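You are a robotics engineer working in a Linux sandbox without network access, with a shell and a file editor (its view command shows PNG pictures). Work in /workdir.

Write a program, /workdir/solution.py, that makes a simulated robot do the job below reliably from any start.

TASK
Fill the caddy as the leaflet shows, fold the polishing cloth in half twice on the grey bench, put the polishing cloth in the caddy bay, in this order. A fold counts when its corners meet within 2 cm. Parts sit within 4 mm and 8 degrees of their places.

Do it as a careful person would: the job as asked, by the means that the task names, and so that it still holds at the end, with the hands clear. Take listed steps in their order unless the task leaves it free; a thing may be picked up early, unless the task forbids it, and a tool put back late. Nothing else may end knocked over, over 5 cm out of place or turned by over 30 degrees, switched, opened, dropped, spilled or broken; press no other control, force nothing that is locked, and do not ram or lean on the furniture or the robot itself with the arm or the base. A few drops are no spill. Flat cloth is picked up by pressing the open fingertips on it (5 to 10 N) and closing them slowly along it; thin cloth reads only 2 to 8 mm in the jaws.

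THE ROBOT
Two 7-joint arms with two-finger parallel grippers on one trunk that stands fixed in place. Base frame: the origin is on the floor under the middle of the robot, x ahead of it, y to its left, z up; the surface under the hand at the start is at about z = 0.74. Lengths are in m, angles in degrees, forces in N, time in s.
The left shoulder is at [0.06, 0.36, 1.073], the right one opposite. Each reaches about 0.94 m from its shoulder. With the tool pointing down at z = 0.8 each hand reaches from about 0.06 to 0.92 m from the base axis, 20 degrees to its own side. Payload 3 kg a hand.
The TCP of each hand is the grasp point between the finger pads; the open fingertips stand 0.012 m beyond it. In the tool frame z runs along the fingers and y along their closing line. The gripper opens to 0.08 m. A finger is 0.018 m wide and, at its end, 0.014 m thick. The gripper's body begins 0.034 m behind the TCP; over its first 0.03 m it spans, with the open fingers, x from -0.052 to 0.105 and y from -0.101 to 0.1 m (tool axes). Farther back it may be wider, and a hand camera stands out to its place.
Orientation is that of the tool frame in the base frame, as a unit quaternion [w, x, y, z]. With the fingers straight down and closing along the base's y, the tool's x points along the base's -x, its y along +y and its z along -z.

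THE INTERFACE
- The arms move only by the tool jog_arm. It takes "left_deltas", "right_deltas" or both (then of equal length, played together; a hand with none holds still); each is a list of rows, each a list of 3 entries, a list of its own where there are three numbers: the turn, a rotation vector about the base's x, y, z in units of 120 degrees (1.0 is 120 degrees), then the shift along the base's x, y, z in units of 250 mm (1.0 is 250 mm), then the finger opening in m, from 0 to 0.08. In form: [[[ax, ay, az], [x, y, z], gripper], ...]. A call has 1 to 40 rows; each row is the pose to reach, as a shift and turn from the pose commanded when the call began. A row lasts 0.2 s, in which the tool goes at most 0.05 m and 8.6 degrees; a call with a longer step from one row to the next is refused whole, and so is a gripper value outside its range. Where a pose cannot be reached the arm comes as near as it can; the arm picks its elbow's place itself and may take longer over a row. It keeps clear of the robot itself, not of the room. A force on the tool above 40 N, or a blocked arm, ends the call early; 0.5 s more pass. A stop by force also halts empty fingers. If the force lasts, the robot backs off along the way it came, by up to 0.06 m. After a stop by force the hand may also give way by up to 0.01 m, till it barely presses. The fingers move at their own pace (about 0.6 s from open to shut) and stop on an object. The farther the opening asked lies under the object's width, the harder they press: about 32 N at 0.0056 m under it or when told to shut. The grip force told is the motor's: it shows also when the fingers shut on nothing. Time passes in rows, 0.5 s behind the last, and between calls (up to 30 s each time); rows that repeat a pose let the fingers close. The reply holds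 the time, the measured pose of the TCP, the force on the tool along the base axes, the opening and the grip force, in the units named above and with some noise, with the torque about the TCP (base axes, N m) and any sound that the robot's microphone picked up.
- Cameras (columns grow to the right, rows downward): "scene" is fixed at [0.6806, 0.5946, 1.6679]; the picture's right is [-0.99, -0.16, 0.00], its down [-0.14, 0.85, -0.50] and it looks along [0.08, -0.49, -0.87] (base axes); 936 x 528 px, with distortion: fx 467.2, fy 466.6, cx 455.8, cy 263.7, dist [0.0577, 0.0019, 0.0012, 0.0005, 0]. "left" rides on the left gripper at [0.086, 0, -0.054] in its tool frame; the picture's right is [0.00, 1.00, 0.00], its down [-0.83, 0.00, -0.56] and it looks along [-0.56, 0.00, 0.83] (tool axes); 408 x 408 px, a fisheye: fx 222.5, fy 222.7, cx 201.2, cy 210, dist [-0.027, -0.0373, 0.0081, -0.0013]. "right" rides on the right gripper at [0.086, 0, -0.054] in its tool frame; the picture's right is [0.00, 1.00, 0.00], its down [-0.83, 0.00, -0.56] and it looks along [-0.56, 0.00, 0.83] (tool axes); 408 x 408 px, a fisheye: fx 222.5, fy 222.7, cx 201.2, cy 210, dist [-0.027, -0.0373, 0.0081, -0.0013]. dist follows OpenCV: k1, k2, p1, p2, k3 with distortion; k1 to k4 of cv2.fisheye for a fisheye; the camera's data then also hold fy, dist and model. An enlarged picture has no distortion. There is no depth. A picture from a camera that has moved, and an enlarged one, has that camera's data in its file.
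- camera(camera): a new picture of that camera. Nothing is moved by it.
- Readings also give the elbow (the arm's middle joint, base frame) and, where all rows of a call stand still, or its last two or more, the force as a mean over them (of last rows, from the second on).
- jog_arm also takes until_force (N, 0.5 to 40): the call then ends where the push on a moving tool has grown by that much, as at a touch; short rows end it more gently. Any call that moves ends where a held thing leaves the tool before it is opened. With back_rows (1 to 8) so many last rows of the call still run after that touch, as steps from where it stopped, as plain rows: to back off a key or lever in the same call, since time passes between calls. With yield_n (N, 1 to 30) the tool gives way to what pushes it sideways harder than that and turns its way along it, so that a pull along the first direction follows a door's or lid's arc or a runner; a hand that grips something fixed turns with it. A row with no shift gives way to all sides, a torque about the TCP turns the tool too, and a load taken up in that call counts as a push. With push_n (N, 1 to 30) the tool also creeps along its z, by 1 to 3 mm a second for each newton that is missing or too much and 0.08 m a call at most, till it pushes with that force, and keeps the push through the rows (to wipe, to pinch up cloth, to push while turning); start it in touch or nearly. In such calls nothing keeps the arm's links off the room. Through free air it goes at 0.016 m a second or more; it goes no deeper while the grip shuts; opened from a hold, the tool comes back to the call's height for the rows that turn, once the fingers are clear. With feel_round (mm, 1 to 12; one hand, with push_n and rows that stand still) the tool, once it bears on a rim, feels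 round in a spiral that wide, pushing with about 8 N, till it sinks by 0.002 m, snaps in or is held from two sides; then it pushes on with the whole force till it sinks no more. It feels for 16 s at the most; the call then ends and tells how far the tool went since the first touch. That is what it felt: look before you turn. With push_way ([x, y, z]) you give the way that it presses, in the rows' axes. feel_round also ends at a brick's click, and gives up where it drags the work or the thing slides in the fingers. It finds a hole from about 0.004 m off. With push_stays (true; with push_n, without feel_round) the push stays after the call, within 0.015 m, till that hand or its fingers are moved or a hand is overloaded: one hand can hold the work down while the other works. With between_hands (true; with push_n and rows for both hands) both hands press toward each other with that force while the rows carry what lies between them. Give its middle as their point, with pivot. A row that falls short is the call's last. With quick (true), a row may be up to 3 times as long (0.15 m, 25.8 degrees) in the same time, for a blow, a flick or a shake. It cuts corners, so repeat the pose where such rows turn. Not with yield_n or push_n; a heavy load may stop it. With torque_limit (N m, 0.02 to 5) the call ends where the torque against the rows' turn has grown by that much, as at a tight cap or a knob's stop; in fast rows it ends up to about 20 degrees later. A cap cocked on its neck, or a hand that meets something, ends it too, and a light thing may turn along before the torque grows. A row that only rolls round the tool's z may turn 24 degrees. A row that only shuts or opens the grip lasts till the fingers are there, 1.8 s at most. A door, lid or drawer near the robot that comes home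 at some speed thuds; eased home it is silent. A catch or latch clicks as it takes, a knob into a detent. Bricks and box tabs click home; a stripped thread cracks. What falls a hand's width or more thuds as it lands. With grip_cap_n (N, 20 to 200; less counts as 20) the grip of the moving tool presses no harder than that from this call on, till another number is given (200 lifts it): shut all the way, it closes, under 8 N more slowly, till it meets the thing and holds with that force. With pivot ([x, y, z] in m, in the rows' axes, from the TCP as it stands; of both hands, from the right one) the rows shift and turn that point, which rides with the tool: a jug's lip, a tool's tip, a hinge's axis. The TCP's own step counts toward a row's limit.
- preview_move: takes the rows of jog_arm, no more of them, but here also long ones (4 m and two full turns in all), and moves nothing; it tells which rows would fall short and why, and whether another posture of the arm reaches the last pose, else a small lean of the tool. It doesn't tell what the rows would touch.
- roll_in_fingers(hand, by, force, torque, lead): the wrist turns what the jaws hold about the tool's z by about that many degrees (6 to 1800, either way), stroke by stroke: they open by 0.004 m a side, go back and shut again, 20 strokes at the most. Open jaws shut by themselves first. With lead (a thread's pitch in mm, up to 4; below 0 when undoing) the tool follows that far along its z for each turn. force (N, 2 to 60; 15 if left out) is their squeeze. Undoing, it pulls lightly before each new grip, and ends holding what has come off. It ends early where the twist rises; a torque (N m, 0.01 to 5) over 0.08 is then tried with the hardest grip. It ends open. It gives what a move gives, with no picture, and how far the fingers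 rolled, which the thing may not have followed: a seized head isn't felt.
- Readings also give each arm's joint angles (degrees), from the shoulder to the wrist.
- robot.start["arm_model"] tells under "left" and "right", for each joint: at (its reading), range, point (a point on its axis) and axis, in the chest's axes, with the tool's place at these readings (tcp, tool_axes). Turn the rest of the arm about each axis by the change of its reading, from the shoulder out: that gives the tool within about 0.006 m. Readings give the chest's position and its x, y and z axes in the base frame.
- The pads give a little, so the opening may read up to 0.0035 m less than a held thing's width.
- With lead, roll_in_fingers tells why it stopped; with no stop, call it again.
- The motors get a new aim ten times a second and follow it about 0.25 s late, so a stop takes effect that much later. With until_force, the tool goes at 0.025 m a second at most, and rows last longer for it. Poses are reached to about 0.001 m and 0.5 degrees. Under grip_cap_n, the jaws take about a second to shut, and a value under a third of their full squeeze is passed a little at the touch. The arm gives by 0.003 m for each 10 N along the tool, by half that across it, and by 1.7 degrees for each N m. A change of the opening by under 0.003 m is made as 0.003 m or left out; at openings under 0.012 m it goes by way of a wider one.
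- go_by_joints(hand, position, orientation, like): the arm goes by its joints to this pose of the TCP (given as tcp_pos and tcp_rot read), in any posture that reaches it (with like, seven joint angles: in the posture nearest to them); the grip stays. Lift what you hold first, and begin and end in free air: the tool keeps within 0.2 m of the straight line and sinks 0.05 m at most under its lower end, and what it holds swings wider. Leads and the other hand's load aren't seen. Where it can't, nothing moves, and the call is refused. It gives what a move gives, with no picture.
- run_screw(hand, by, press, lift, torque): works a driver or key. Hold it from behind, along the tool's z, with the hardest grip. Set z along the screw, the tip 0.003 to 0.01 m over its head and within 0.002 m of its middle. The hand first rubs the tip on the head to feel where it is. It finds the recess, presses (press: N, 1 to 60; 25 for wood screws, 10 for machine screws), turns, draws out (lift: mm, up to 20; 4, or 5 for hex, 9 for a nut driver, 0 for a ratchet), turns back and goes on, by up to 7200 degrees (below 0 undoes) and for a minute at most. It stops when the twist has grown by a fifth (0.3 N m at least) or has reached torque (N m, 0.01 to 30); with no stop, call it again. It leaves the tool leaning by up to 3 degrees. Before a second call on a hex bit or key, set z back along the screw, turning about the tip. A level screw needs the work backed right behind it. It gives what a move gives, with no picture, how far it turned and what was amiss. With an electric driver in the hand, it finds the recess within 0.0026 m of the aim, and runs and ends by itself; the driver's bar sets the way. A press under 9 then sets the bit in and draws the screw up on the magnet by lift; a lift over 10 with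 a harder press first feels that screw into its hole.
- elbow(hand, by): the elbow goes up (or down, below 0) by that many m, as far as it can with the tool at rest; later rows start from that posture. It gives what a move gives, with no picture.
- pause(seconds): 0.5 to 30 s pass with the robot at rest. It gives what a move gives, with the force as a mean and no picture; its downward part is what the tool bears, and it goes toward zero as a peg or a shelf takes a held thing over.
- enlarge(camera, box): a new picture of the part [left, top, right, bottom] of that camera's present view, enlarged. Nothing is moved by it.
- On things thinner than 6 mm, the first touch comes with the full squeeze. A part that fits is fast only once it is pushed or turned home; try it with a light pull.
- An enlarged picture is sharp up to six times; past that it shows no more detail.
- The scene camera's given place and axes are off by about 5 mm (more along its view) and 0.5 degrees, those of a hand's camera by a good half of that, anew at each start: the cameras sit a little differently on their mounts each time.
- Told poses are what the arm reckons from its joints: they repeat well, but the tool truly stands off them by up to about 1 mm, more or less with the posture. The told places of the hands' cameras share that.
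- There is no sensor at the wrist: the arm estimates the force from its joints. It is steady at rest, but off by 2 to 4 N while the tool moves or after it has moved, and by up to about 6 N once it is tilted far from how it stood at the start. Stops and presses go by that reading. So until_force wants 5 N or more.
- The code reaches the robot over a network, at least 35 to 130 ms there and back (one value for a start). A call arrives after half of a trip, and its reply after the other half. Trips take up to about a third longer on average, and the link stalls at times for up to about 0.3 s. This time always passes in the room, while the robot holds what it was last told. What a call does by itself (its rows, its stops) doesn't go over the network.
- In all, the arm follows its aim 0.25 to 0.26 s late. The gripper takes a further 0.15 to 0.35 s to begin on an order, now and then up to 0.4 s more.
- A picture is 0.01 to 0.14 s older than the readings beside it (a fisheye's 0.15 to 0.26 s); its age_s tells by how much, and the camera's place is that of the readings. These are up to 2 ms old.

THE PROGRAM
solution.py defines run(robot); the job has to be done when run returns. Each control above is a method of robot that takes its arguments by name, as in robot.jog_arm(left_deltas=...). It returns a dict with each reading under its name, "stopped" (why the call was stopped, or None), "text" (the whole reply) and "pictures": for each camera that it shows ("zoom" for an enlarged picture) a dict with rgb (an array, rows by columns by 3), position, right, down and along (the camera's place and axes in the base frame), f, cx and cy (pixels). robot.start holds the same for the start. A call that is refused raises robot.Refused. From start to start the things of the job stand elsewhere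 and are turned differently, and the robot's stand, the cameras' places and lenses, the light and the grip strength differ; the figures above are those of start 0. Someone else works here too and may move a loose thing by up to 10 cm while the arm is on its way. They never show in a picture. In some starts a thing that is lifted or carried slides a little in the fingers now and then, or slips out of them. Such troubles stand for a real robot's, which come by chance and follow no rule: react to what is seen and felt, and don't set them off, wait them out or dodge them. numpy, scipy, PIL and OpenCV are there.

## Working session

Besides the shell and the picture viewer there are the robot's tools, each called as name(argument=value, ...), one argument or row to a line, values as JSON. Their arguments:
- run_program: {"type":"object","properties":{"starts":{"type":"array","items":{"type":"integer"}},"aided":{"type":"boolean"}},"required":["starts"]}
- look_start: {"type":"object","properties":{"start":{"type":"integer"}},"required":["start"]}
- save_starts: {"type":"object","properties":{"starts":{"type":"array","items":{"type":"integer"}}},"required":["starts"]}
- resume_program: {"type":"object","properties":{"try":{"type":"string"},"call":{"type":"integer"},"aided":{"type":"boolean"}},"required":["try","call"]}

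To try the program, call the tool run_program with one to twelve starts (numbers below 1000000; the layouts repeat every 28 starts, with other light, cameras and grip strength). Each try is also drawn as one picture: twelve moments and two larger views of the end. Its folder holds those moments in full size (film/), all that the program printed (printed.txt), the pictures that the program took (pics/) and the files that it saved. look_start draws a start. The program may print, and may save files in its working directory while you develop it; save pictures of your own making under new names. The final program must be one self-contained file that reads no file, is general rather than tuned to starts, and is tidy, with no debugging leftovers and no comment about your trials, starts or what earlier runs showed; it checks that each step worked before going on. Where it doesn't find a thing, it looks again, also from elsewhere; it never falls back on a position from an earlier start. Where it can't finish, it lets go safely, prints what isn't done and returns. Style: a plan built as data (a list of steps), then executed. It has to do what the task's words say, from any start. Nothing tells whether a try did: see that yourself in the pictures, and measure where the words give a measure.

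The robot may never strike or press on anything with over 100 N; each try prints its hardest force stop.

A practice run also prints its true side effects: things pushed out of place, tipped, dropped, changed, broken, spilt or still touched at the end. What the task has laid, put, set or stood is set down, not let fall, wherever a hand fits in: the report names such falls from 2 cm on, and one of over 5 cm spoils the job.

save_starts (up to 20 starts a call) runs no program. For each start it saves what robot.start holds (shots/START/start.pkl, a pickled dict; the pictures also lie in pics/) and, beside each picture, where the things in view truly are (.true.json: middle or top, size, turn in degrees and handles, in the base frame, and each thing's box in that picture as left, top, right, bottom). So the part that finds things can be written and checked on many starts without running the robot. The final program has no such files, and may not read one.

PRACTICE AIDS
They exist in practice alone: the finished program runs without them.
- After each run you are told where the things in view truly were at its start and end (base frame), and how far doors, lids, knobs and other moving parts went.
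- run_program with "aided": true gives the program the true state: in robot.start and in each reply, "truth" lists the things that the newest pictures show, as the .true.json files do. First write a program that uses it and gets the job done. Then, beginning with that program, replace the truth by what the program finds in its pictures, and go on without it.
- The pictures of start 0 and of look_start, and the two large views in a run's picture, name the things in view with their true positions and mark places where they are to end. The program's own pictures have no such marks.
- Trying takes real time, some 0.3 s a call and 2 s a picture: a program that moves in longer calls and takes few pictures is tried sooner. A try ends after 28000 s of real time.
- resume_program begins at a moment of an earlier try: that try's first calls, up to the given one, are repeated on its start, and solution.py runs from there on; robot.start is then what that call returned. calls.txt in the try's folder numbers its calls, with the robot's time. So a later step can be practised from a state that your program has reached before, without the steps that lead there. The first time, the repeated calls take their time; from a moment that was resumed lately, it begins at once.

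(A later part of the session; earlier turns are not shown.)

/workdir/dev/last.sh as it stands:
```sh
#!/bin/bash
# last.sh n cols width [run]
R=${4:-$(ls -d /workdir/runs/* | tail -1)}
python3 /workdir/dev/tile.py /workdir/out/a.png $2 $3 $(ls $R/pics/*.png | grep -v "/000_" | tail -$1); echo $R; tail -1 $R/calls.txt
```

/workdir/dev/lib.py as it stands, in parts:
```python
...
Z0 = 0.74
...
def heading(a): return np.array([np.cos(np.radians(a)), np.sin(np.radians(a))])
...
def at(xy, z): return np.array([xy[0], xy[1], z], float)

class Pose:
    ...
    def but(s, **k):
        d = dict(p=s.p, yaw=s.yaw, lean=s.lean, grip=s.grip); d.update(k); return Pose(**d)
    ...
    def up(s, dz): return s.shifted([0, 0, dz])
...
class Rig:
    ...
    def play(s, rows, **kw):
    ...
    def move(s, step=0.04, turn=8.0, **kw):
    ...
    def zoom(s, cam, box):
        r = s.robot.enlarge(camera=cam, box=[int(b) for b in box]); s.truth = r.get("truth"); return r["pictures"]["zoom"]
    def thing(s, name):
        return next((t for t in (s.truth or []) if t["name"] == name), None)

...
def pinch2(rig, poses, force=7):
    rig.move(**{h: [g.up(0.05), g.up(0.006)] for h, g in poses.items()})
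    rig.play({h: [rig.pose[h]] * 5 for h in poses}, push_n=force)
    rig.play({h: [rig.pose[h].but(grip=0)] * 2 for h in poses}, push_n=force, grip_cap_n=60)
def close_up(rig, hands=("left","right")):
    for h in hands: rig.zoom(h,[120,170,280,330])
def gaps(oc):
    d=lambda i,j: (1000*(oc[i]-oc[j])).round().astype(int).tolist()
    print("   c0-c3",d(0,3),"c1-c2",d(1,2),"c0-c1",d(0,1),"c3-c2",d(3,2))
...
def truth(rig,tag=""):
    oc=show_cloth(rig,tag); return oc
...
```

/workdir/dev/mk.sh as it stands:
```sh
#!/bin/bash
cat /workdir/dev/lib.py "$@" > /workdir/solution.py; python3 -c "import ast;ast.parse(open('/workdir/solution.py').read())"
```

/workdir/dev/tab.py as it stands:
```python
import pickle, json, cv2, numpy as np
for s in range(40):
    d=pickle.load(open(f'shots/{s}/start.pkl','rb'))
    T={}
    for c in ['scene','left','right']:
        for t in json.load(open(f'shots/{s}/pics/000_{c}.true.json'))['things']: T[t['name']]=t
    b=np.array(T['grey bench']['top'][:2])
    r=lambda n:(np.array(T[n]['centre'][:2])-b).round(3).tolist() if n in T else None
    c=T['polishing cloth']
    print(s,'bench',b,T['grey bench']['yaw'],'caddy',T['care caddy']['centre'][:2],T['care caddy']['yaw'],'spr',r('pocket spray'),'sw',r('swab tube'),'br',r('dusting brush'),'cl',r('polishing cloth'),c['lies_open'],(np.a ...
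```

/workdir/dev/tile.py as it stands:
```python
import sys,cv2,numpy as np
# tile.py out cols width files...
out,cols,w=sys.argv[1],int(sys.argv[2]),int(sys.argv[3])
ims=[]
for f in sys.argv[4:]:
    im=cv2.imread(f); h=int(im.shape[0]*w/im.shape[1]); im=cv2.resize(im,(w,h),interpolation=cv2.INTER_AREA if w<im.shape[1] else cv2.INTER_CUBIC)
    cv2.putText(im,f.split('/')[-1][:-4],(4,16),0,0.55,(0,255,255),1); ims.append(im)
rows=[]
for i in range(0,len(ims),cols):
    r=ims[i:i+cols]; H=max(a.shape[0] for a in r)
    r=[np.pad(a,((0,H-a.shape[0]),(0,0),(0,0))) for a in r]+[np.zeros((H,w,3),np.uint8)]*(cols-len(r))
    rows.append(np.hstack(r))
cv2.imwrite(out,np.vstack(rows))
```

resume_program(
  try="036_start17",
  call=186,
  aided=true,
)

```text
start 17: the program ran to its end; ended at 353 s after 18 calls; force stops 0; side effects: none; picture: runs/038_start17/film.png
truly, at the start (base frame, m): care caddy middle [0.539, 0.36, 0.752], turned -89.0 degrees; pocket spray middle [0.538, -0.225, 0.789], turned -90.0 degrees; swab tube middle [0.63, -0.202, 0.776], turned -96.0 degrees; dusting brush middle [0.442, -0.206, 0.781], turned -87.0 degrees; polishing cloth middle [0.541, 0.036, 0.755], its own corners [[0.573, 0.102, 0.746], [0.51, 0.059, 0.741], [0.499, -0.083, 0.741], [0.645, 0.063, 0.741]], 25% lying open; grey bench top [0.738, 0.125, 0.74], turned -90.0 degrees; caddy bay top [0.511, 0.359, 0.744], turned -89.0 degrees
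truly, at the end (base frame, m): care caddy middle [0.537, 0.359, 0.752], turned -89.0 degrees; pocket spray middle [0.633, 0.427, 0.793], turned 57.0 degrees; swab tube middle [0.635, 0.356, 0.78], turned 35.0 degrees; dusting brush middle [0.636, 0.293, 0.785], turned 50.0 degrees; polishing cloth middle [0.506, 0.345, 0.752], its own corners [[0.429, 0.286, 0.746], [0.43, 0.291, 0.749], [0.437, 0.29, 0.75], [0.428, 0.289, 0.745]], 25% lying open; grey bench top [0.738, 0.125, 0.74], turned -90.0 degrees; caddy bay top [0.509, 0.359, 0.744], turned -89.0 degrees
1, -0.9] w0.022 g0.1  
  t=333.3 real 5.0 rows 1 {'grip_cap_n': 40} l [0.3232, -0.085, 0.7577] F[2.9, -1.2, 1.9] w0.005 g23.2  
 CLOTH [[320, -126, 754], [318, -120, 759], [321, -121, 758], [316, -118, 750]] top 0.767 open 0.25 sides [ 8.  3. 10. 10.] diag [6. 9.]
   c0-c3 [4, -8, 4] c1-c2 [-3, 1, 1] c0-c1 [2, -6, -5] c3-c2 [-5, 3, -8]
  t=335.6 real 8.7 rows 8  l [0.3878, -0.0847, 0.9253] F[1.3, 0.7, -0.7] w0.0043 g23.1  
 CLOTH [[387, -126, 924], [387, -120, 930], [389, -121, 928], [380, -119, 924]] top 0.93 open 0.09 sides [ 8.  3. 10. 10.] diag [7. 9.]
   c0-c3 [7, -7, 0] c1-c2 [-2, 1, 2] c0-c1 [0, -6, -6] c3-c2 [-9, 2, -4]
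  t=340.2 real 14.6 rows 20  l [0.5735, 0.3261, 0.8954] F[1.3, -2.0, 1.4] w0.0043 g23.0  
 CLOTH [[573, 285, 894], [573, 291, 900], [575, 290, 898], [566, 292, 894]] top 0.9 open 0.1 sides [ 8.  3. 10. 10.] diag [7. 9.]
   c0-c3 [7, -7, 0] c1-c2 [-2, 1, 2] c0-c1 [0, -6, -6] c3-c2 [-9, 2, -4]
  t=342.4 real 9.3 rows 8  l [0.4845, 0.3248, 0.8005] F[1.7, -1.6, 0.8] w0.0043 g22.9  
 CLOTH [[483, 284, 798], [482, 290, 805], [485, 289, 802], [477, 291, 796]] top 0.805 open 0.21 sides [ 9.  4. 10.  9.] diag [ 7. 10.]
   c0-c3 [6, -7, 2] c1-c2 [-3, 1, 3] c0-c1 [1, -6, -7] c3-c2 [-8, 2, -6]
  t=343.9 real 8.5 rows 4  l [0.4546, 0.324, 0.7717] F[1.5, 0.3, 10.7] w0.0043 g23.1  
 CLOTH [[452, 283, 771], [453, 289, 776], [456, 288, 774], [444, 294, 767]] top 0.776 open 0.23 sides [ 8.  4. 15. 14.] diag [ 7. 14.]
   c0-c3 [8, -11, 4] c1-c2 [-3, 1, 2] c0-c1 [-1, -6, -5] c3-c2 [-12, 6, -7]
   OFF left [ 0.0005 -0.0002  0.0053]
  t=346.5 real 10.1 rows 1  l [0.4545, 0.3238, 0.7733] F[2.0, -2.3, 0.1] w0.0203 g0.1  
 CLOTH [[437, 284, 765], [438, 289, 768], [443, 288, 766], [434, 292, 760]] top 0.777 open 0.24 sides [ 6.  5. 12. 10.] diag [7. 9.]
   c0-c3 [3, -8, 5] c1-c2 [-5, 1, 2] c0-c1 [-1, -5, -3] c3-c2 [-9, 4, -6]
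   OFF left [-0.0006  0.0004 -0.0053]
  t=348.6 real 6.0 rows 7  l [0.4389, 0.3239, 0.828] F[2.0, -0.7, 0.0] w0.0203 g0.1  
 CLOTH [[429, 286, 746], [430, 291, 749], [437, 290, 750], [428, 289, 745]] top 0.773 open 0.25 sides [ 6.  7. 10.  3.] diag [10.  5.]
   c0-c3 [1, -3, 1] c1-c2 [-7, 1, -1] c0-c1 [-1, -5, -3] c3-c2 [-9, -1, -5]
  t=353.0 real 5.2 rows 18  l [0.4394, 0.3583, 0.9303] F[1.1, -0.9, 0.0] w0.08 g0.1  
 CLOTH [[429, 286, 746], [430, 291, 749], [437, 290, 750], [428, 289, 745]] top 0.773 open 0.25 sides [ 6.  7. 10.  3.] diag [10.  5.]
   c0-c3 [1, -3, 1] c1-c2 [-7, 1, -1] c0-c1 [-1, -5, -3] c3-c2 [-9, -1, -5]
   WORST 10
```

```bash
cd /workdir; dev/last.sh 7 4 380; head -8 $(ls -d runs/* | tail -1)/printed.txt | cut -c1-220
```

```text
/workdir/runs/038_start17
204 353.1 s enlarge
  t=329.0 real 4.3 rows 20  l [0.3278, -0.0851, 0.7505] F[1.4, -1.5, -0.6] w0.056 g0.0  
  t=330.2 real 2.3 rows 1  l [0.3278, -0.0851, 0.7505] F[1.4, -1.6, -0.8] w0.03 g0.0  
  t=331.5 real 3.4 rows 1  l [0.323, -0.0848, 0.7567] F[1.4, -0.1, -0.9] w0.022 g0.1  
  t=333.3 real 5.0 rows 1 {'grip_cap_n': 40} l [0.3232, -0.085, 0.7577] F[2.9, -1.2, 1.9] w0.005 g23.2  
 CLOTH [[320, -126, 754], [318, -120, 759], [321, -121, 758], [316, -118, 750]] top 0.767 open 0.25 sides [ 8.  3. 10. 10.] diag [6. 9.]
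   c0-c3 [4, -8, 4] c1-c2 [-3, 1, 1] c0-c1 [2, -6, -5] c3-c2 [-5, 3, -8]
  t=335.6 real 8.7 rows 8  l [0.3878, -0.0847, 0.9253] F[1.3, 0.7, -0.7] w0.0043 g23.1  
 CLOTH [[387, -126, 924], [387, -120, 930], [389, -121, 928], [380, -119, 924]] top 0.93 open 0.09 sides [ 8.  3. 10. 10.] diag [7. 9.]
```

View /workdir/out/a.png

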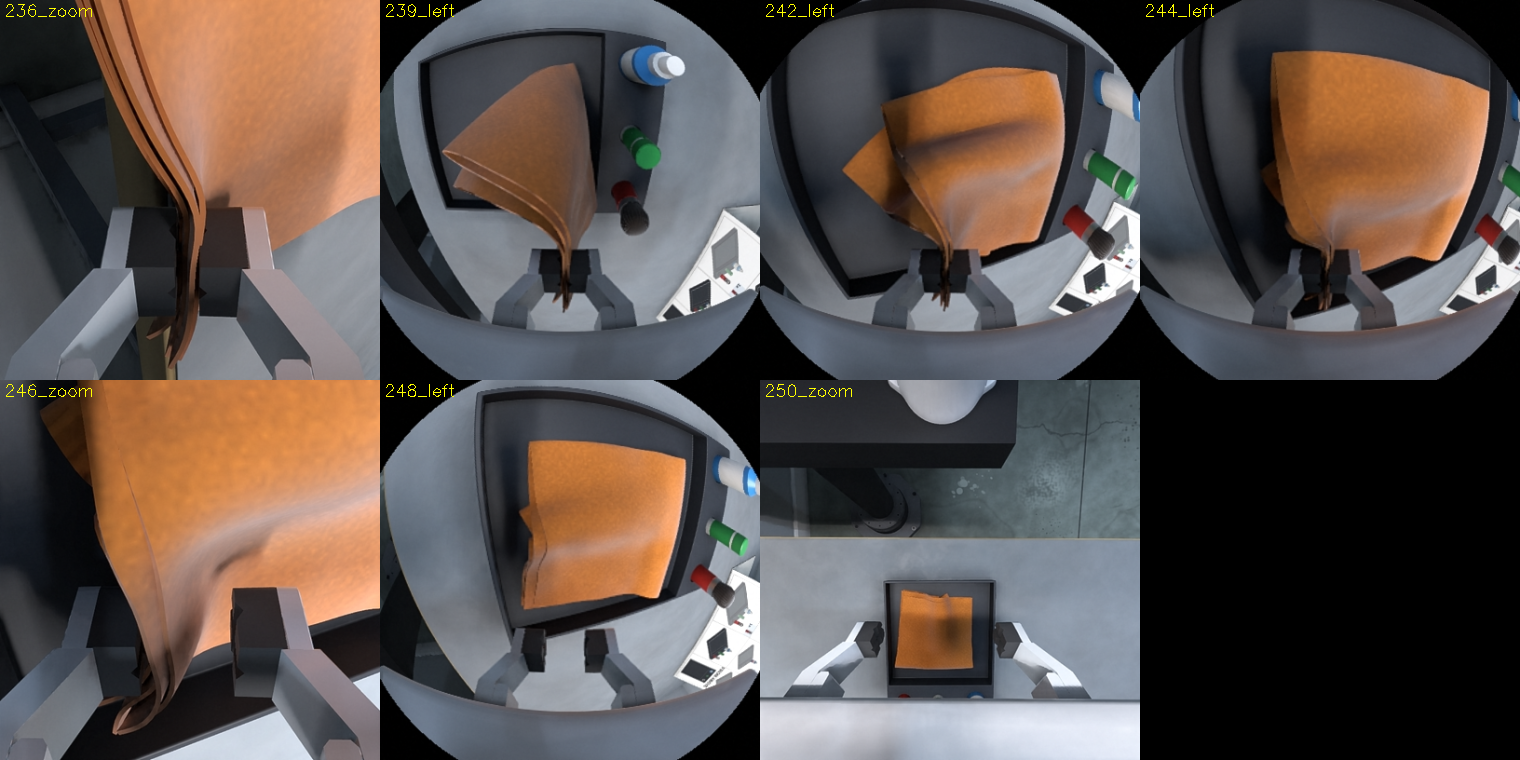

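```bash
cd /workdir; cat > dev/e32.py <<'EOF'

def run(robot):
    rig = Rig(robot); rig.truth = robot.start["truth"]; front=0.338
    oc=truth(rig); y=-0.051
    for x in (0.478,0.468):
        L=Pose([x,y,Z0+0.02],0,grip=0.08)
        rig.move(left=[L.up(0.05),L],step=0.02); rig.play({"left":[L]*6},push_n=10); gaps(truth(rig))
        rig.move(left=[rig.pose["left"].up(0.06)]); gaps(truth(rig))
        rig.move(left=Pose([0.5,0.08,0.83],-90)); rig.zoom("left",[100,40,300,240]); gaps(truth(rig))
EOF
dev/mk.sh dev/e32.py
```

```text
(no output)
```

resume_program(
  try="034_start17",
  call=179,
  aided=true,
)

```text
start 17: the program ran to its end; ended at 326 s after 10 calls; force stops 0; side effects: none; picture: runs/039_start17/film.png
truly, at the start (base frame, m): care caddy middle [0.539, 0.36, 0.752], turned -89.0 degrees; pocket spray middle [0.538, -0.225, 0.789], turned -90.0 degrees; swab tube middle [0.63, -0.202, 0.776], turned -96.0 degrees; dusting brush middle [0.442, -0.206, 0.781], turned -87.0 degrees; polishing cloth middle [0.541, 0.036, 0.755], its own corners [[0.573, 0.102, 0.746], [0.51, 0.059, 0.741], [0.499, -0.083, 0.741], [0.645, 0.063, 0.741]], 25% lying open; grey bench top [0.738, 0.125, 0.74], turned -90.0 degrees; caddy bay top [0.511, 0.359, 0.744], turned -89.0 degrees
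truly, at the end (base frame, m): care caddy middle [0.537, 0.359, 0.752], turned -89.0 degrees; pocket spray middle [0.633, 0.427, 0.793], turned 57.0 degrees; swab tube middle [0.635, 0.356, 0.78], turned 35.0 degrees; dusting brush middle [0.636, 0.293, 0.785], turned 50.0 degrees; polishing cloth middle [0.54, -0.048, 0.744], its own corners [[0.607, 0.025, 0.742], [0.612, 0.016, 0.743], [0.606, 0.017, 0.745], [0.61, 0.023, 0.741]], 27% lying open; grey bench top [0.738, 0.125, 0.74], turned -90.0 degrees; caddy bay top [0.509, 0.359, 0.744], turned -89.0 degrees; care caddy leaflet middle [0.939, 0.046, 0.873], turned -87.0 degrees
 CLOTH [[607, 25, 742], [612, 16, 743], [605, 16, 745], [610, 23, 741]] top 0.768 open 0.27 sides [10.  7.  9.  4.] diag [10.  8.]
  t=310.5 real 3.2 rows 9  l [0.4788, -0.0508, 0.76] F[1.5, -2.2, 3.3] w0.08 g0.0  
  t=312.4 real 6.4 rows 6 {'push_n': 10} l [0.4788, -0.0511, 0.7574] F[0.9, 1.2, 10.2] w0.08 g0.0  
 CLOTH [[607, 25, 742], [612, 16, 743], [606, 17, 745], [610, 23, 741]] top 0.753 open 0.27 sides [10.  6.  8.  4.] diag [9. 8.]
   c0-c3 [-3, 2, 1] c1-c2 [6, -1, -2] c0-c1 [-5, 9, -1] c3-c2 [4, 6, -4]
  t=313.4 real 3.3 rows 2  l [0.4787, -0.0509, 0.8126] F[2.5, -1.9, -0.1] w0.08 g0.2  
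 CLOTH [[607, 25, 742], [612, 16, 743], [606, 17, 745], [610, 23, 741]] top 0.755 open 0.27 sides [10.  6.  8.  4.] diag [9. 8.]
   c0-c3 [-3, 2, 1] c1-c2 [6, -1, -2] c0-c1 [-5, 9, -1] c3-c2 [4, 6, -4]
  t=316.4 real 2.9 rows 12  l [0.4998, 0.0808, 0.8255] F[0.1, -2.0, -1.2] w0.08 g0.0  
 CLOTH [[607, 25, 742], [612, 16, 743], [606, 17, 745], [610, 23, 741]] top 0.755 open 0.27 sides [10.  6.  8.  4.] diag [9. 8.]
   c0-c3 [-3, 2, 1] c1-c2 [6, -1, -2] c0-c1 [-5, 9, -1] c3-c2 [4, 6, -4]
  t=320.0 real 4.1 rows 15  l [0.4687, -0.0514, 0.7578] F[-0.1, 0.6, 5.1] w0.08 g0.0  
  t=321.8 real 6.1 rows 6 {'push_n': 10} l [0.4686, -0.0516, 0.7573] F[1.7, -1.0, 10.9] w0.0798 g0.1  
 CLOTH [[607, 25, 742], [612, 16, 743], [606, 17, 745], [610, 23, 741]] top 0.753 open 0.27 sides [10.  6.  8.  4.] diag [9. 8.]
   c0-c3 [-3, 2, 1] c1-c2 [6, -1, -2] c0-c1 [-5, 9, -1] c3-c2 [4, 6, -4]
   OFF left [-0.0012  0.0014 -0.0049]
  t=322.7 real 2.9 rows 2  l [0.4674, -0.0502, 0.8124] F[0.9, -1.1, -0.5] w0.08 g0.0  
 CLOTH [[607, 25, 742], [612, 16, 743], [606, 17, 745], [610, 23, 741]] top 0.755 open 0.27 sides [10.  6.  8.  4.] diag [9. 8.]
   c0-c3 [-3, 2, 1] c1-c2 [6, -1, -2] c0-c1 [-5, 9, -1] c3-c2 [4, 6, -4]
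  t=325.9 real 2.8 rows 12  l [0.5001, 0.08, 0.8301] F[1.1, -2.0, -0.7] w0.08 g0.0  
 CLOTH [[607, 25, 742], [612, 16, 743], [606, 17, 745], [610, 23, 741]] top 0.755 open 0.27 sides [10.  6.  8.  4.] diag [9. 8.]
   c0-c3 [-3, 2, 1] c1-c2 [6, -1, -2] c0-c1 [-5, 9, -1] c3-c2 [4, 6, -4]
```

```bash
cd /workdir; dev/last.sh 2 2 380
```

```text
/workdir/runs/039_start17
189 325.9 s enlarge
```

View /workdir/out/a.png

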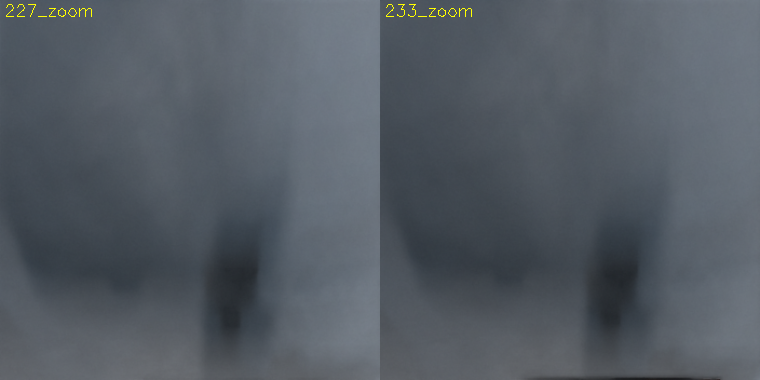

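```bash
cd /workdir; cat > dev/e33.py <<'EOF'

def run(robot):
    rig = Rig(robot); rig.truth = robot.start["truth"]; front=0.338
    rig.move(left=Pose([0.45,0.4,0.95]))
    c=np.array([0.545,0.01])
    rig.move(right=Pose([c[0]-0.03,c[1],0.87],0,(-30,0))); rig.zoom("right",[90,80,310,300]); truth(rig)
    for yaw in (0,90,170,-70):
        rig.move(right=Pose(at(c+heading(yaw)*0.06,0.84),yaw)); rig.zoom("right",[70,50,330,310])
    print(rig.thing("polishing cloth"))
EOF
dev/mk.sh dev/e33.py
```

```text
(no output)
```

resume_program(
  try="007_start17",
  call=62,
  aided=true,
)

```text
start 17: the program ran to its end; ended at 159 s after 12 calls; force stops 0; side effects: none; picture: runs/040_start17/film.png
truly, at the start (base frame, m): care caddy middle [0.539, 0.36, 0.752], turned -89.0 degrees; pocket spray middle [0.538, -0.225, 0.789], turned -90.0 degrees; swab tube middle [0.63, -0.202, 0.776], turned -96.0 degrees; dusting brush middle [0.442, -0.206, 0.781], turned -87.0 degrees; polishing cloth middle [0.541, 0.036, 0.755], its own corners [[0.573, 0.102, 0.746], [0.51, 0.059, 0.741], [0.499, -0.083, 0.741], [0.645, 0.063, 0.741]], 25% lying open; grey bench top [0.738, 0.125, 0.74], turned -90.0 degrees; caddy bay top [0.511, 0.359, 0.744], turned -89.0 degrees
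truly, at the end (base frame, m): care caddy middle [0.537, 0.359, 0.752], turned -89.0 degrees; pocket spray middle [0.633, 0.427, 0.793], turned 57.0 degrees; swab tube middle [0.635, 0.356, 0.78], turned 35.0 degrees; dusting brush middle [0.636, 0.293, 0.785], turned 50.0 degrees; polishing cloth middle [0.541, 0.036, 0.755], its own corners [[0.573, 0.102, 0.746], [0.51, 0.059, 0.741], [0.499, -0.083, 0.741], [0.645, 0.063, 0.741]], 25% lying open; grey bench top [0.738, 0.125, 0.74], turned -90.0 degrees; caddy bay top [0.509, 0.359, 0.744], turned -89.0 degrees; care caddy leaflet middle [0.939, 0.046, 0.873], turned -87.0 degrees
  t=141.1 real 0.8 rows 2  l [0.4508, 0.4008, 0.9505] F[2.7, -2.0, -0.3] w0.0795 g0.0  
  t=144.0 real 1.9 rows 8  r [0.5152, 0.0098, 0.8709] F[-0.5, 0.9, -1.1] w0.0798 g0.1  
 CLOTH [[573, 102, 746], [510, 59, 741], [499, -83, 741], [645, 63, 741]] top 0.792 open 0.25 sides [ 76. 142. 206.  82.] diag [199. 135.]
  t=146.2 real 1.6 rows 4  r [0.6045, 0.0097, 0.84] F[0.2, 0.5, -2.0] w0.0798 g0.1  
  t=149.3 real 2.2 rows 12  r [0.5444, 0.069, 0.8394] F[0.4, -1.0, -0.8] w0.0798 g0.2  
  t=152.0 real 2.1 rows 10  r [0.4863, 0.0194, 0.8402] F[0.1, -0.5, -0.3] w0.0798 g0.1  
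  t=156.3 real 3.3 rows 18  r [0.533, -0.0207, 0.84] F[1.3, 0.3, -1.8] w0.0798 g0.1  
  t=159.2 real 2.6 rows 12  r [0.5656, -0.0476, 0.8405] F[0.4, 0.4, -0.4] w0.0798 g0.0  
{'name': 'polishing cloth', 'centre': [0.541, 0.036, 0.755], 'corners': [[0.499, -0.083, 0.741], [0.539, -0.094, 0.741], [0.645, 0.063, 0.741], [0.503, 0.122, 0.753]], 'top_z': 0.792, 'own_corners': [[0.573, 0.102, 0.746], [0.51, 0.059, 0.741], [0.499, -0.083, 0.741], [0.645, 0.063, 0.741]], 'lies_open': 0.25}
```

```bash
cd /workdir; dev/last.sh 5 3 560
```

```text
/workdir/runs/040_start17
74 159.3 s enlarge
```

View /workdir/out/a.png

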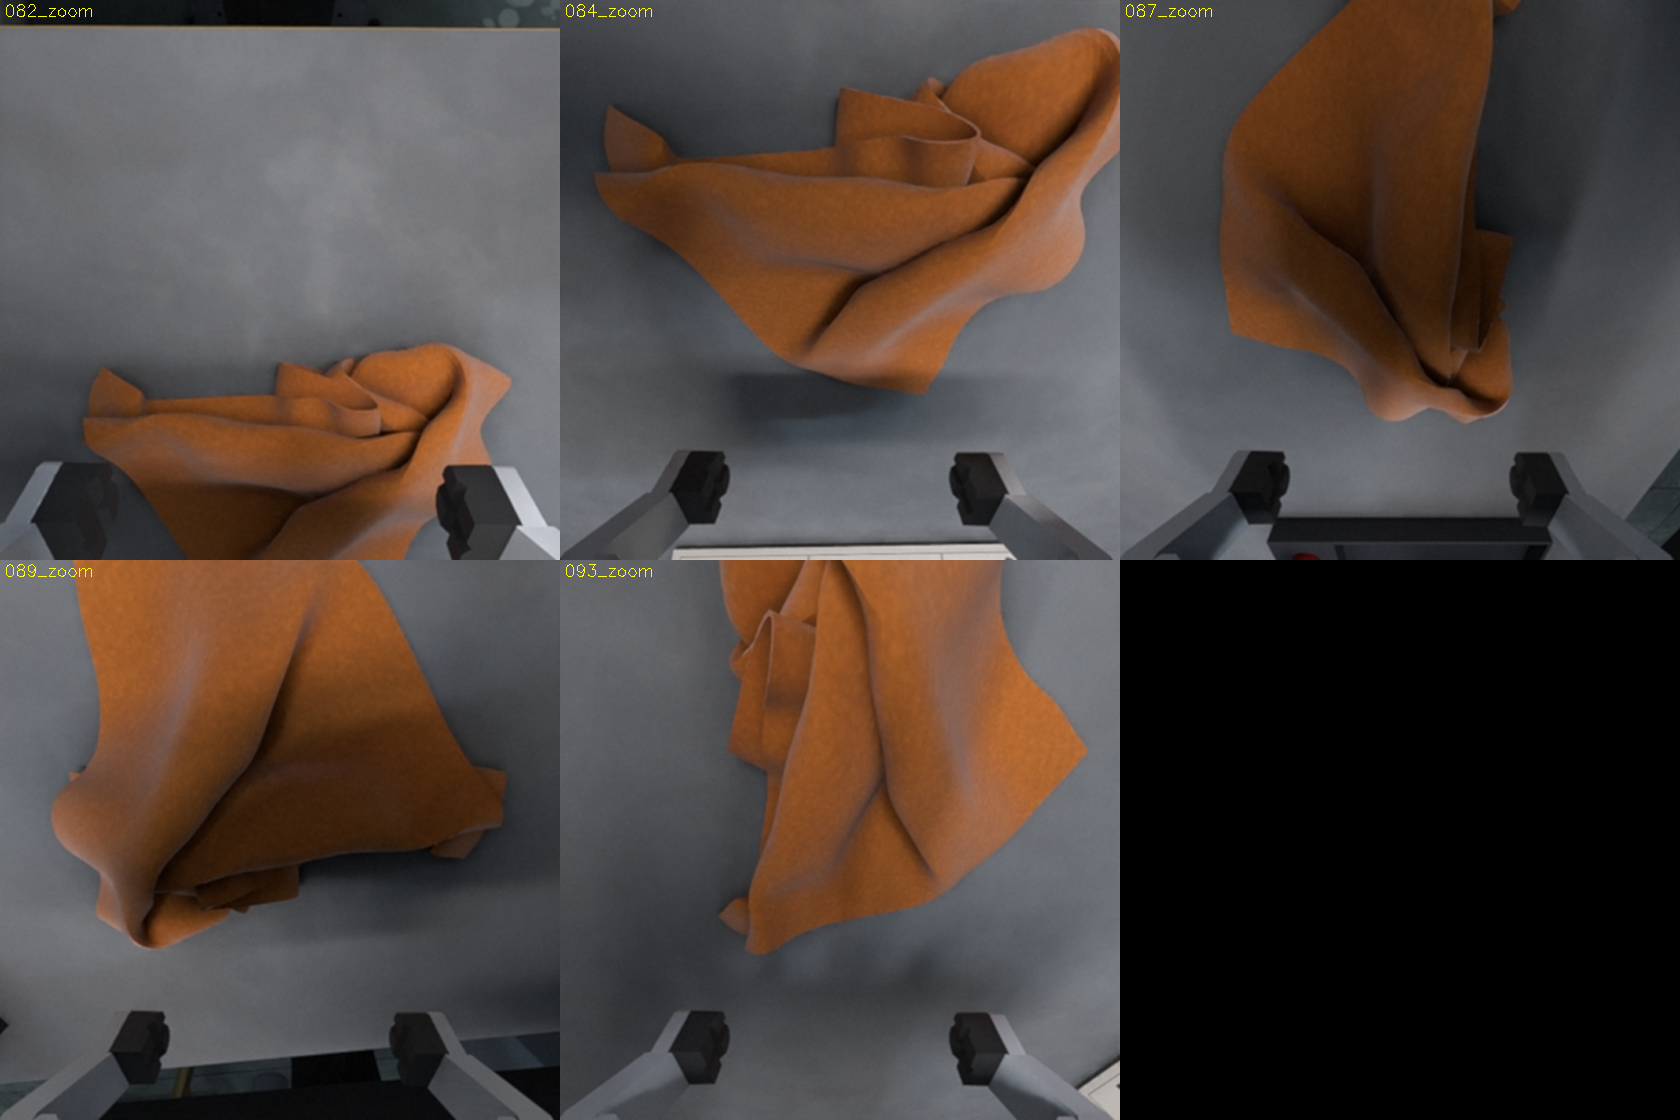

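```bash
cd /workdir; for r in 009 014 015 016 019 020 021; do echo $r $(ls runs/${r}_start17/pics/*.png | grep -v /000_ | xargs -n1 basename | tr '\n' ' '); done; cat dev/e10.py dev/e15.py; python3 dev/tab.py 2>/dev/null | head -32
```

```text
009 104_scene.png 106_scene.png 108_scene.png 110_scene.png 112_scene.png 115_scene.png 116_left.png
014 120_left.png 128_left.png 129_scene.png 130_zoom.png
015 131_zoom.png 135_zoom.png 136_zoom.png 138_zoom.png 139_zoom.png 143_scene.png 146_scene.png
016 132_zoom.png 137_zoom.png 138_zoom.png 140_zoom.png 141_zoom.png 143_scene.png 144_zoom.png 146_zoom.png 147_zoom.png 150_left.png 151_zoom.png
019 080_scene.png 082_zoom.png 085_zoom.png 087_zoom.png 089_zoom.png 092_zoom.png 095_zoom.png
020 080_scene.png 085_zoom.png 086_zoom.png 090_scene.png 096_zoom.png 101_zoom.png 102_zoom.png 105_zoom.png 106_zoom.png 108_zoom.png 109_zoom.png 113_zoom.png 114_zoom.png 116_zoom.png 117_zoom.png 120_zoom.png
021 132_zoom.png 137_zoom.png 138_zoom.png 141_zoom.png 142_zoom.png 144_zoom.png 145_zoom.png 149_zoom.png 150_zoom.png 152_zoom.png 153_zoom.png 156_zoom.png

def run(robot):
    rig = Rig(robot); rig.truth = robot.start["truth"]
    oc = show_cloth(rig); a,b=oc[0,:2],oc[1,:2]
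    e=unit(a-b); f=np.array([e[1],-e[0]]); fa=angle_of(f)
    L=Pose(at(a-e*0.03+f*0.007,Z0+0.012),fa-90,grip=0.03)
    R=Pose(at(b+e*0.03+f*0.005,Z0+0.012),fa+90,grip=0.026)
    pinch2(rig,dict(left=L,right=R)); close_up(rig); show_cloth(rig)
    w=np.linalg.norm(L.p-R.p); print(w); y=-0.05; front=0.338
    def both(x,z): return Pose([x,y+w/2,z],-90,grip=0),Pose([x,y-w/2,z],90,grip=0)
    def go(pts,**k):
        P=[both(*p) for p in pts]; rig.move(left=[p[0] for p in P],right=[p[1] for p in P],**k)
    rig.move(left=L.but(grip=0).up(0.03),right=R.but(grip=0).up(0.03)); close_up(rig); show_cloth(rig)
    go([(0.46,0.95),(0.40,1.06),(front,1.06)],step=0.03); show_cloth(rig)
    rig.last=robot.pause(seconds=3); rig.look("scene"); show_cloth(rig)
    go([(front,1.09),(front,1.04),(front,1.09),(front,1.04),(front,1.09),(front,1.04),(front,1.06)],step=0.05); show_cloth(rig)
    go([(front+0.01,1.01),(front+0.17,0.86),(front+0.32,0.79)],step=0.025); rig.look("scene"); oc=show_cloth(rig)

def run(robot):
    rig = Rig(robot); rig.truth = robot.start["truth"]; front=0.338; y=-0.05
    oc=truth(rig); a,b=oc[3,:2],oc[2,:2]; e=unit(a-b); f=np.array([e[1],-e[0]]); fa=angle_of(f)
    P=pair(at(a-e*0.018-f*0.015,Z0+0.014),at(b+[0.014,0.008],Z0+0.014),fa,0.04)
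    pinch2(rig,P); close_up(rig); truth(rig)
    rig.move(**{h:p.but(grip=0).up(0.04) for h,p in P.items()},step=0.02)
    carry(rig,[(front+0.12,1.07)],0.19,y,step=0.03)
    carry(rig,[(front+0.12,1.07)],0.30,y,step=0.003,until_force=5)
    w=np.linalg.norm(rig.pose["left"].p-rig.pose["right"].p)-0.004; print("w",w); rig.look("scene"); truth(rig)
    carry(rig,[(front+0.0,1.05),(front+0.17,0.87),(front+0.25,0.81),(front+0.26,0.765)],w,y,step=0.03); truth(rig)
    rig.move(**{h:rig.pose[h].but(grip=0.04) for h in SHOULDER}); park(rig)
    oc=top_view(rig,front+0.17,y)
    a,b=oc[0,:2],oc[1,:2]; e=unit(a-b); f=np.array([e[1],-e[0]]); fa=angle_of(f)
    P=pair(at(a-e*0.018+f*0.031,Z0+0.014),at(b+e*0.018+f*0.031,Z0+0.014),fa,0.036); w=np.linalg.norm(a-b)-0.036
    pinch2(rig,P); close_up(rig); truth(rig)
    rig.move(**{h:p.but(grip=0).up(0.04) for h,p in P.items()},step=0.02)
    carry(rig,[(front+0.2,1.0),(front+0.36,1.05)],w,y,step=0.03); close_up(rig); truth(rig)
    carry(rig,[(front+0.20,0.86),(front+0.09,0.785)],w,y,step=0.025); close_up(rig); truth(rig)
    carry(rig,[(front+0.10,0.758)],w,y,step=0.01)
    rig.play({h:[rig.pose[h]]*3 for h in SHOULDER},push_n=5); close_up(rig); truth(rig)
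    rig.play({h:[rig.pose[h].shifted([-0.005*k,0,0]).but(grip=min(0.05,0.01*k)) for k in range(1,9)] for h in SHOULDER},push_n=5); close_up(rig); truth(rig)
    park(rig); top_view(rig,front+0.17,y)
0 bench [0.938 0.125] -90.0 caddy [0.741, 0.37] -88.0 spr [-0.2, -0.35] sw [-0.108, -0.337] br [-0.304, -0.371] cl [-0.197, -0.089] 0.25  None 
1 bench [0.888 0.075] -90.0 caddy [0.838, 0.248] 18.0 spr [-0.2, -0.35] sw [-0.091, -0.345] br [-0.295, -0.321] cl [-0.197, -0.089] 0.25  None 
2 bench [0.738 0.125] -90.0 caddy [0.683, 0.342] 178.0 spr [-0.2, -0.35] sw [-0.123, -0.324] br [-0.304, -0.378] cl [-0.197, -0.089] 0.25  None 
3 bench [0.738 0.075] -90.0 caddy [0.667, 0.325] 168.0 spr [-0.2, -0.35] sw [-0.11, -0.325] br [-0.293, -0.349] cl [-0.197, -0.089] 0.25  None 
4 bench [0.838 0.075] -90.0 caddy [0.783, 0.377] 89.0 spr [-0.2, -0.35] sw [-0.099, -0.332] br [-0.315, -0.352] cl [-0.197, -0.089] 0.25  None 
5 bench [0.888 0.025] -90.0 caddy [0.688, 0.304] -90.0 spr [-0.2, -0.35] sw [-0.089, -0.338] br [-0.298, -0.345] cl [-0.197, -0.089] 0.25  None 
6 bench [0.838 0.125] -90.0 caddy [0.758, 0.331] 2.0 spr [-0.2, -0.35] sw [-0.109, -0.324] br [-0.295, -0.339] cl [-0.197, -0.089] 0.25  None 
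7 bench [0.738 0.125] -90.0 caddy [0.541, 0.385] -89.0 spr [-0.2, -0.35] sw [-0.086, -0.334] br [-0.316, -0.339] cl [-0.197, -0.089] 0.25  None 
8 bench [0.838 0.125] -90.0 caddy [0.638, 0.395] -90.0 spr [-0.2, -0.35] sw [-0.086, -0.337] br [-0.31, -0.336] cl [-0.197, -0.089] 0.25  None 
9 bench [0.888 0.075] -90.0 caddy [0.688, 0.345] -90.0 spr [-0.2, -0.35] sw [-0.129, -0.33] br [-0.31, -0.352] cl [-0.197, -0.089] 0.25  None 
10 bench [0.838 0.075] -90.0 caddy [0.641, 0.306] -91.0 spr [-0.2, -0.35] sw [-0.113, -0.33] br [-0.297, -0.374] cl [-0.197, -0.089] 0.25  None 
11 bench [0.838 0.125] -90.0 caddy [0.638, 0.395] -90.0 spr [-0.2, -0.35] sw [-0.112, -0.328] br [-0.293, -0.326] cl [-0.197, -0.089] 0.25  None 
12 bench [0.788 0.125] -90.0 caddy [0.586, 0.401] -89.0 spr [-0.2, -0.35] sw [-0.104, -0.341] br [-0.309, -0.343] cl [-0.197, -0.089] 0.25  [0.201, -0.007] 
13 bench [0.838 0.075] -90.0 caddy [0.762, 0.316] -174.0 spr [-0.2, -0.35] sw [-0.112, -0.338] br [-0.314, -0.332] cl [-0.197, -0.089] 0.25  None 
14 bench [0.738 0.125] -90.0 caddy [0.676, 0.477] 87.0 spr [-0.2, -0.35] sw [-0.106, -0.326] br [-0.287, -0.335] cl [-0.197, -0.089] 0.25  [0.212, 0.037] 
15 bench [0.938 0.125] -90.0 caddy [0.854, 0.251] -9.0 spr [-0.2, -0.35] sw [-0.108, -0.351] br [-0.311, -0.341] cl [-0.199, -0.086] 0.28 [[-0.17, -0.02], [-0.23, -0.07], [-0.25, -0.2], [-0.08, -0.05]] None 
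16 bench [0.838 0.075] -90.0 caddy [0.636, 0.345] -90.0 spr [-0.2, -0.35] sw [-0.121, -0.334] br [-0.306, -0.362] cl [-0.197, -0.089] 0.25  None 
17 bench [0.738 0.125] -90.0 caddy [0.539, 0.36] -89.0 spr [-0.2, -0.35] sw [-0.108, -0.327] br [-0.296, -0.331] cl [-0.197, -0.089] 0.25  None 
18 bench [0.888 0.125] -90.0 caddy [0.691, 0.423] -89.0 spr [-0.2, -0.35] sw [-0.092, -0.331] br [-0.285, -0.351] cl [-0.197, -0.089] 0.25  None 
19 bench [0.788 0.075] -90.0 caddy [0.718, 0.419] 163.0 spr [-0.2, -0.35] sw [-0.105, -0.331] br [-0.292, -0.345] cl [-0.197, -0.089] 0.25  [0.202, 0.021] 
20 bench [0.838 0.125] -90.0 caddy [0.639, 0.388] -90.0 spr [-0.2, -0.35] sw [-0.117, -0.329] br [-0.305, -0.355] cl [-0.197, -0.089] 0.25  None 
21 bench [0.788 0.075] -90.0 caddy [0.584, 0.366] -90.0 spr [-0.2, -0.35] sw [-0.086, -0.349] br [-0.319, -0.331] cl [-0.197, -0.089] 0.25  None 
22 bench [0.688 0.075] -90.0 caddy [0.601, 0.253] 5.0 spr [-0.2, -0.35] sw [-0.11, -0.35] br [-0.288, -0.321] cl [-0.197, -0.089] 0.25  [0.205, 0.08] 
23 bench [0.888 0.125] -90.0 caddy [0.688, 0.395] -90.0 spr [-0.2, -0.35] sw [-0.113, -0.333] br [-0.286, -0.372] cl [-0.197, -0.089] 0.25  None 
24 bench [0.888 0.125] -90.0 caddy [0.688, 0.395] -90.0 spr [-0.2, -0.35] sw [-0.119, -0.333] br [-0.292, -0.359] cl [-0.197, -0.089] 0.25  None 
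25 bench [0.838 0.125] -90.0 caddy [0.636, 0.357] -90.0 spr [-0.2, -0.35] sw [-0.107, -0.332] br [-0.295, -0.345] cl [-0.197, -0.089] 0.25  None 
26 bench [0.838 0.075] -90.0 caddy [0.638, 0.345] -90.0 spr [-0.2, -0.35] sw [-0.108, -0.34] br [-0.299, -0.347] cl [-0.197, -0.089] 0.25  None 
27 bench [0.788 0.075] -90.0 caddy [0.588, 0.345] -90.0 spr [-0.2, -0.35] sw [-0.098, -0.335] br [-0.307, -0.34] cl [-0.197, -0.089] 0.25  None 
28 bench [0.938 0.125] -90.0 caddy [0.741, 0.37] -88.0 spr [-0.2, -0.35] sw [-0.108, -0.337] br [-0.304, -0.371] cl [-0.197, -0.089] 0.25  None 
29 bench [0.888 0.075] -90.0 caddy [0.838, 0.248] 18.0 spr [-0.2, -0.35] sw [-0.091, -0.345] br [-0.295, -0.321] cl [-0.197, -0.089] 0.25  None 
30 bench [0.738 0.125] -90.0 caddy [0.683, 0.342] 178.0 spr [-0.2, -0.35] sw [-0.123, -0.324] br [-0.304, -0.378] cl [-0.197, -0.089] 0.25  [0.208, 0.038] 
31 bench [0.738 0.075] -90.0 caddy [0.667, 0.325] 168.0 spr [-0.2, -0.35] sw [-0.11, -0.325] br [-0.294, -0.349] cl [-0.197, -0.089] 0.25  [0.214, -0.094] 
```

```bash
cd /workdir; python3 dev/tile.py out/a.png 4 440 runs/009_start17/pics/110_scene.png runs/009_start17/pics/116_left.png runs/014_start17/pics/120_left.png runs/014_start17/pics/130_zoom.png runs/015_start17/pics/146_scene.png runs/020_start17/pics/096_zoom.png runs/020_start17/pics/120_zoom.png runs/021_start17/pics/156_zoom.png; python3 dev/tile.py out/b.png 3 620 $(for s in 0 1 15 22 14 5; do echo shots/$s/pics/*scene.png; done)
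```

```text
(no output)
```

View /workdir/out/a.png

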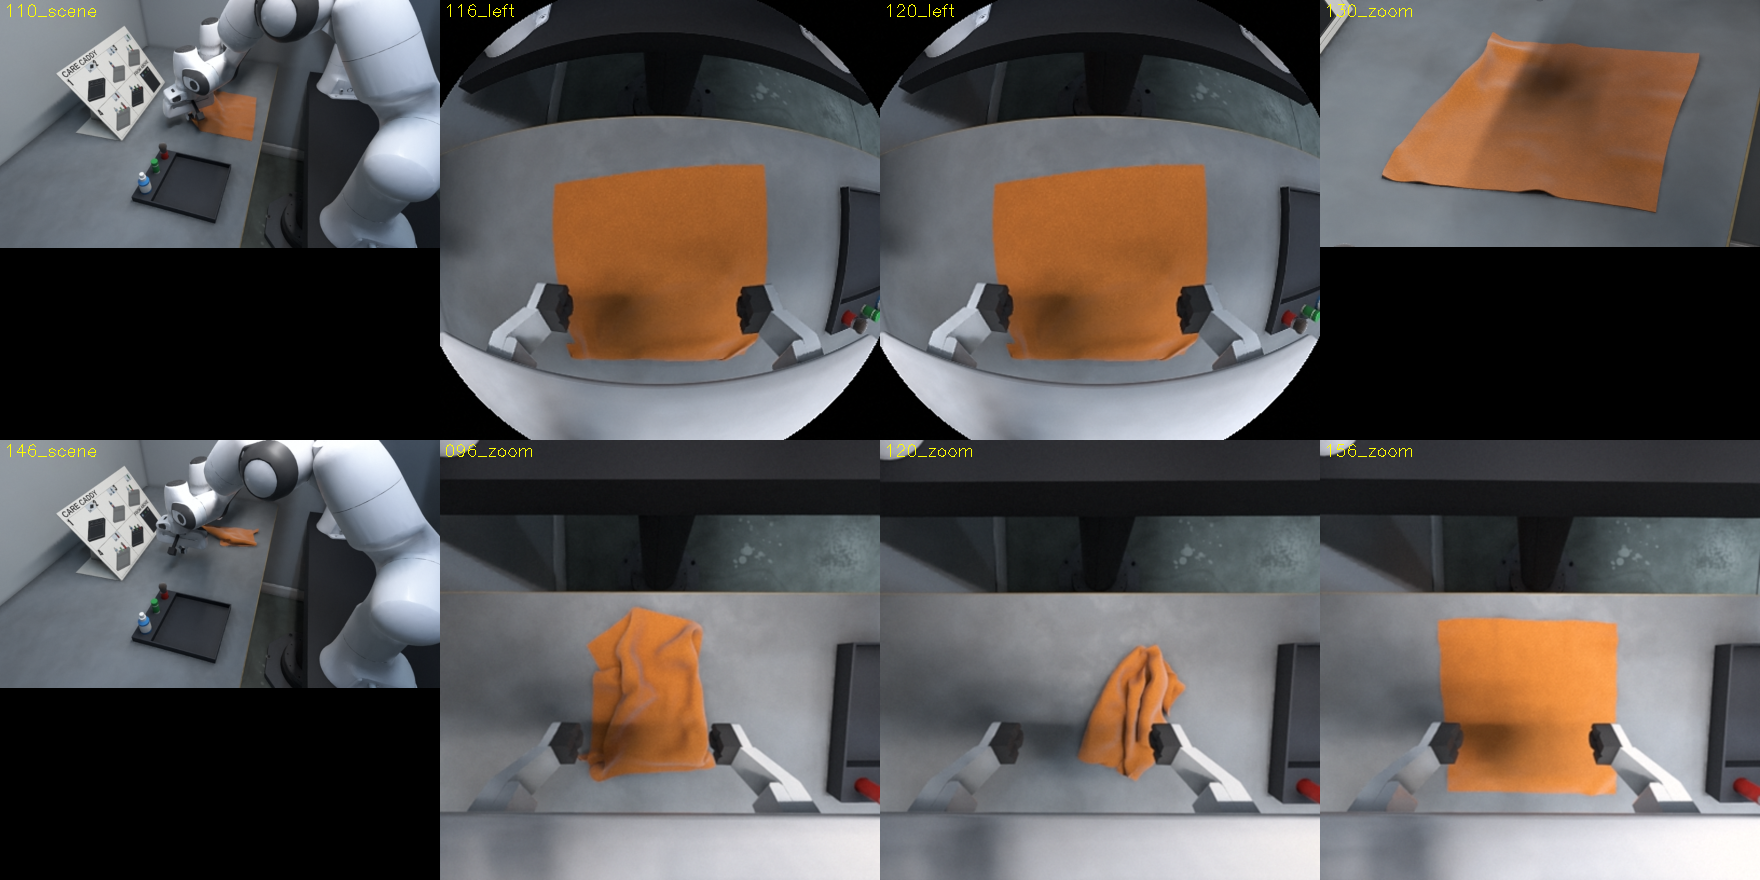

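View /workdir/out/b.png

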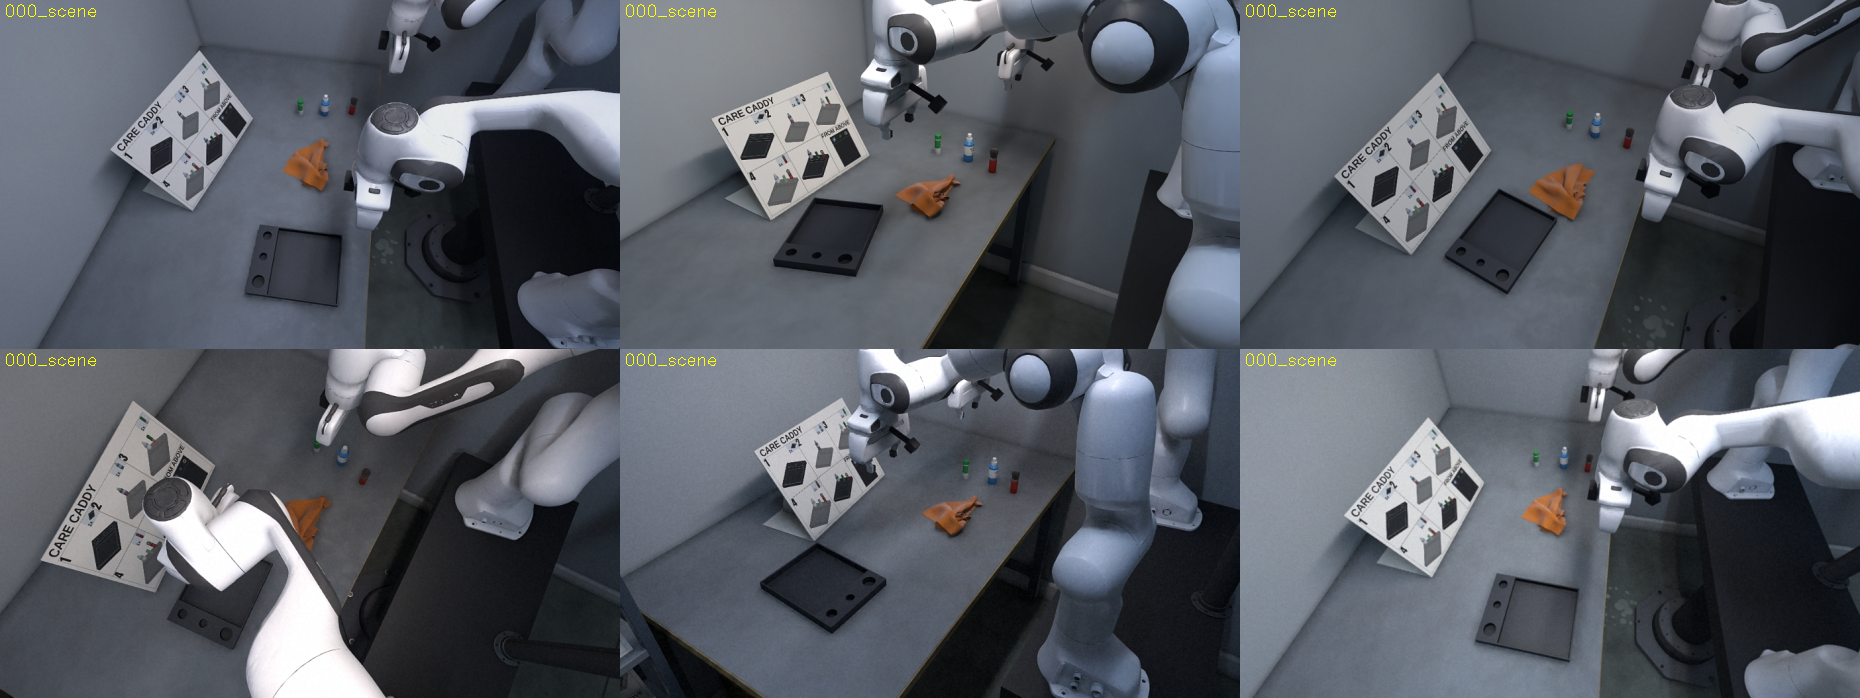

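```bash
cd /workdir; cat > dev/e34.py <<'EOF'

def run(robot):
    rig = Rig(robot); rig.truth = robot.start["truth"]; front=0.338
    c=np.array([0.645,0.063]); e=heading(-105); f=heading(165)
    rig.move(left=Pose([0.55,0.2,0.9],-100),right=Pose([0.40,-0.17,0.92],40,(-8,-8)))
    G=Pose(at(c+e*0.02+f*0.014,Z0+0.014),-105,grip=0.04)
    pinch2(rig,dict(left=G)); close_up(rig,["left"]); truth(rig)
    G=G.but(grip=0)
    for p in ([0.63,0.06,0.83],[0.62,0.10,0.88],[0.62,0.13,0.90],[0.62,0.15,0.92],[0.62,0.18,0.94]):
        rig.move(left=G.but(p=p),step=0.025); rig.zoom("right",[80,40,320,280]); truth(rig)
EOF
dev/mk.sh dev/e34.py
```

```text
(no output)
```

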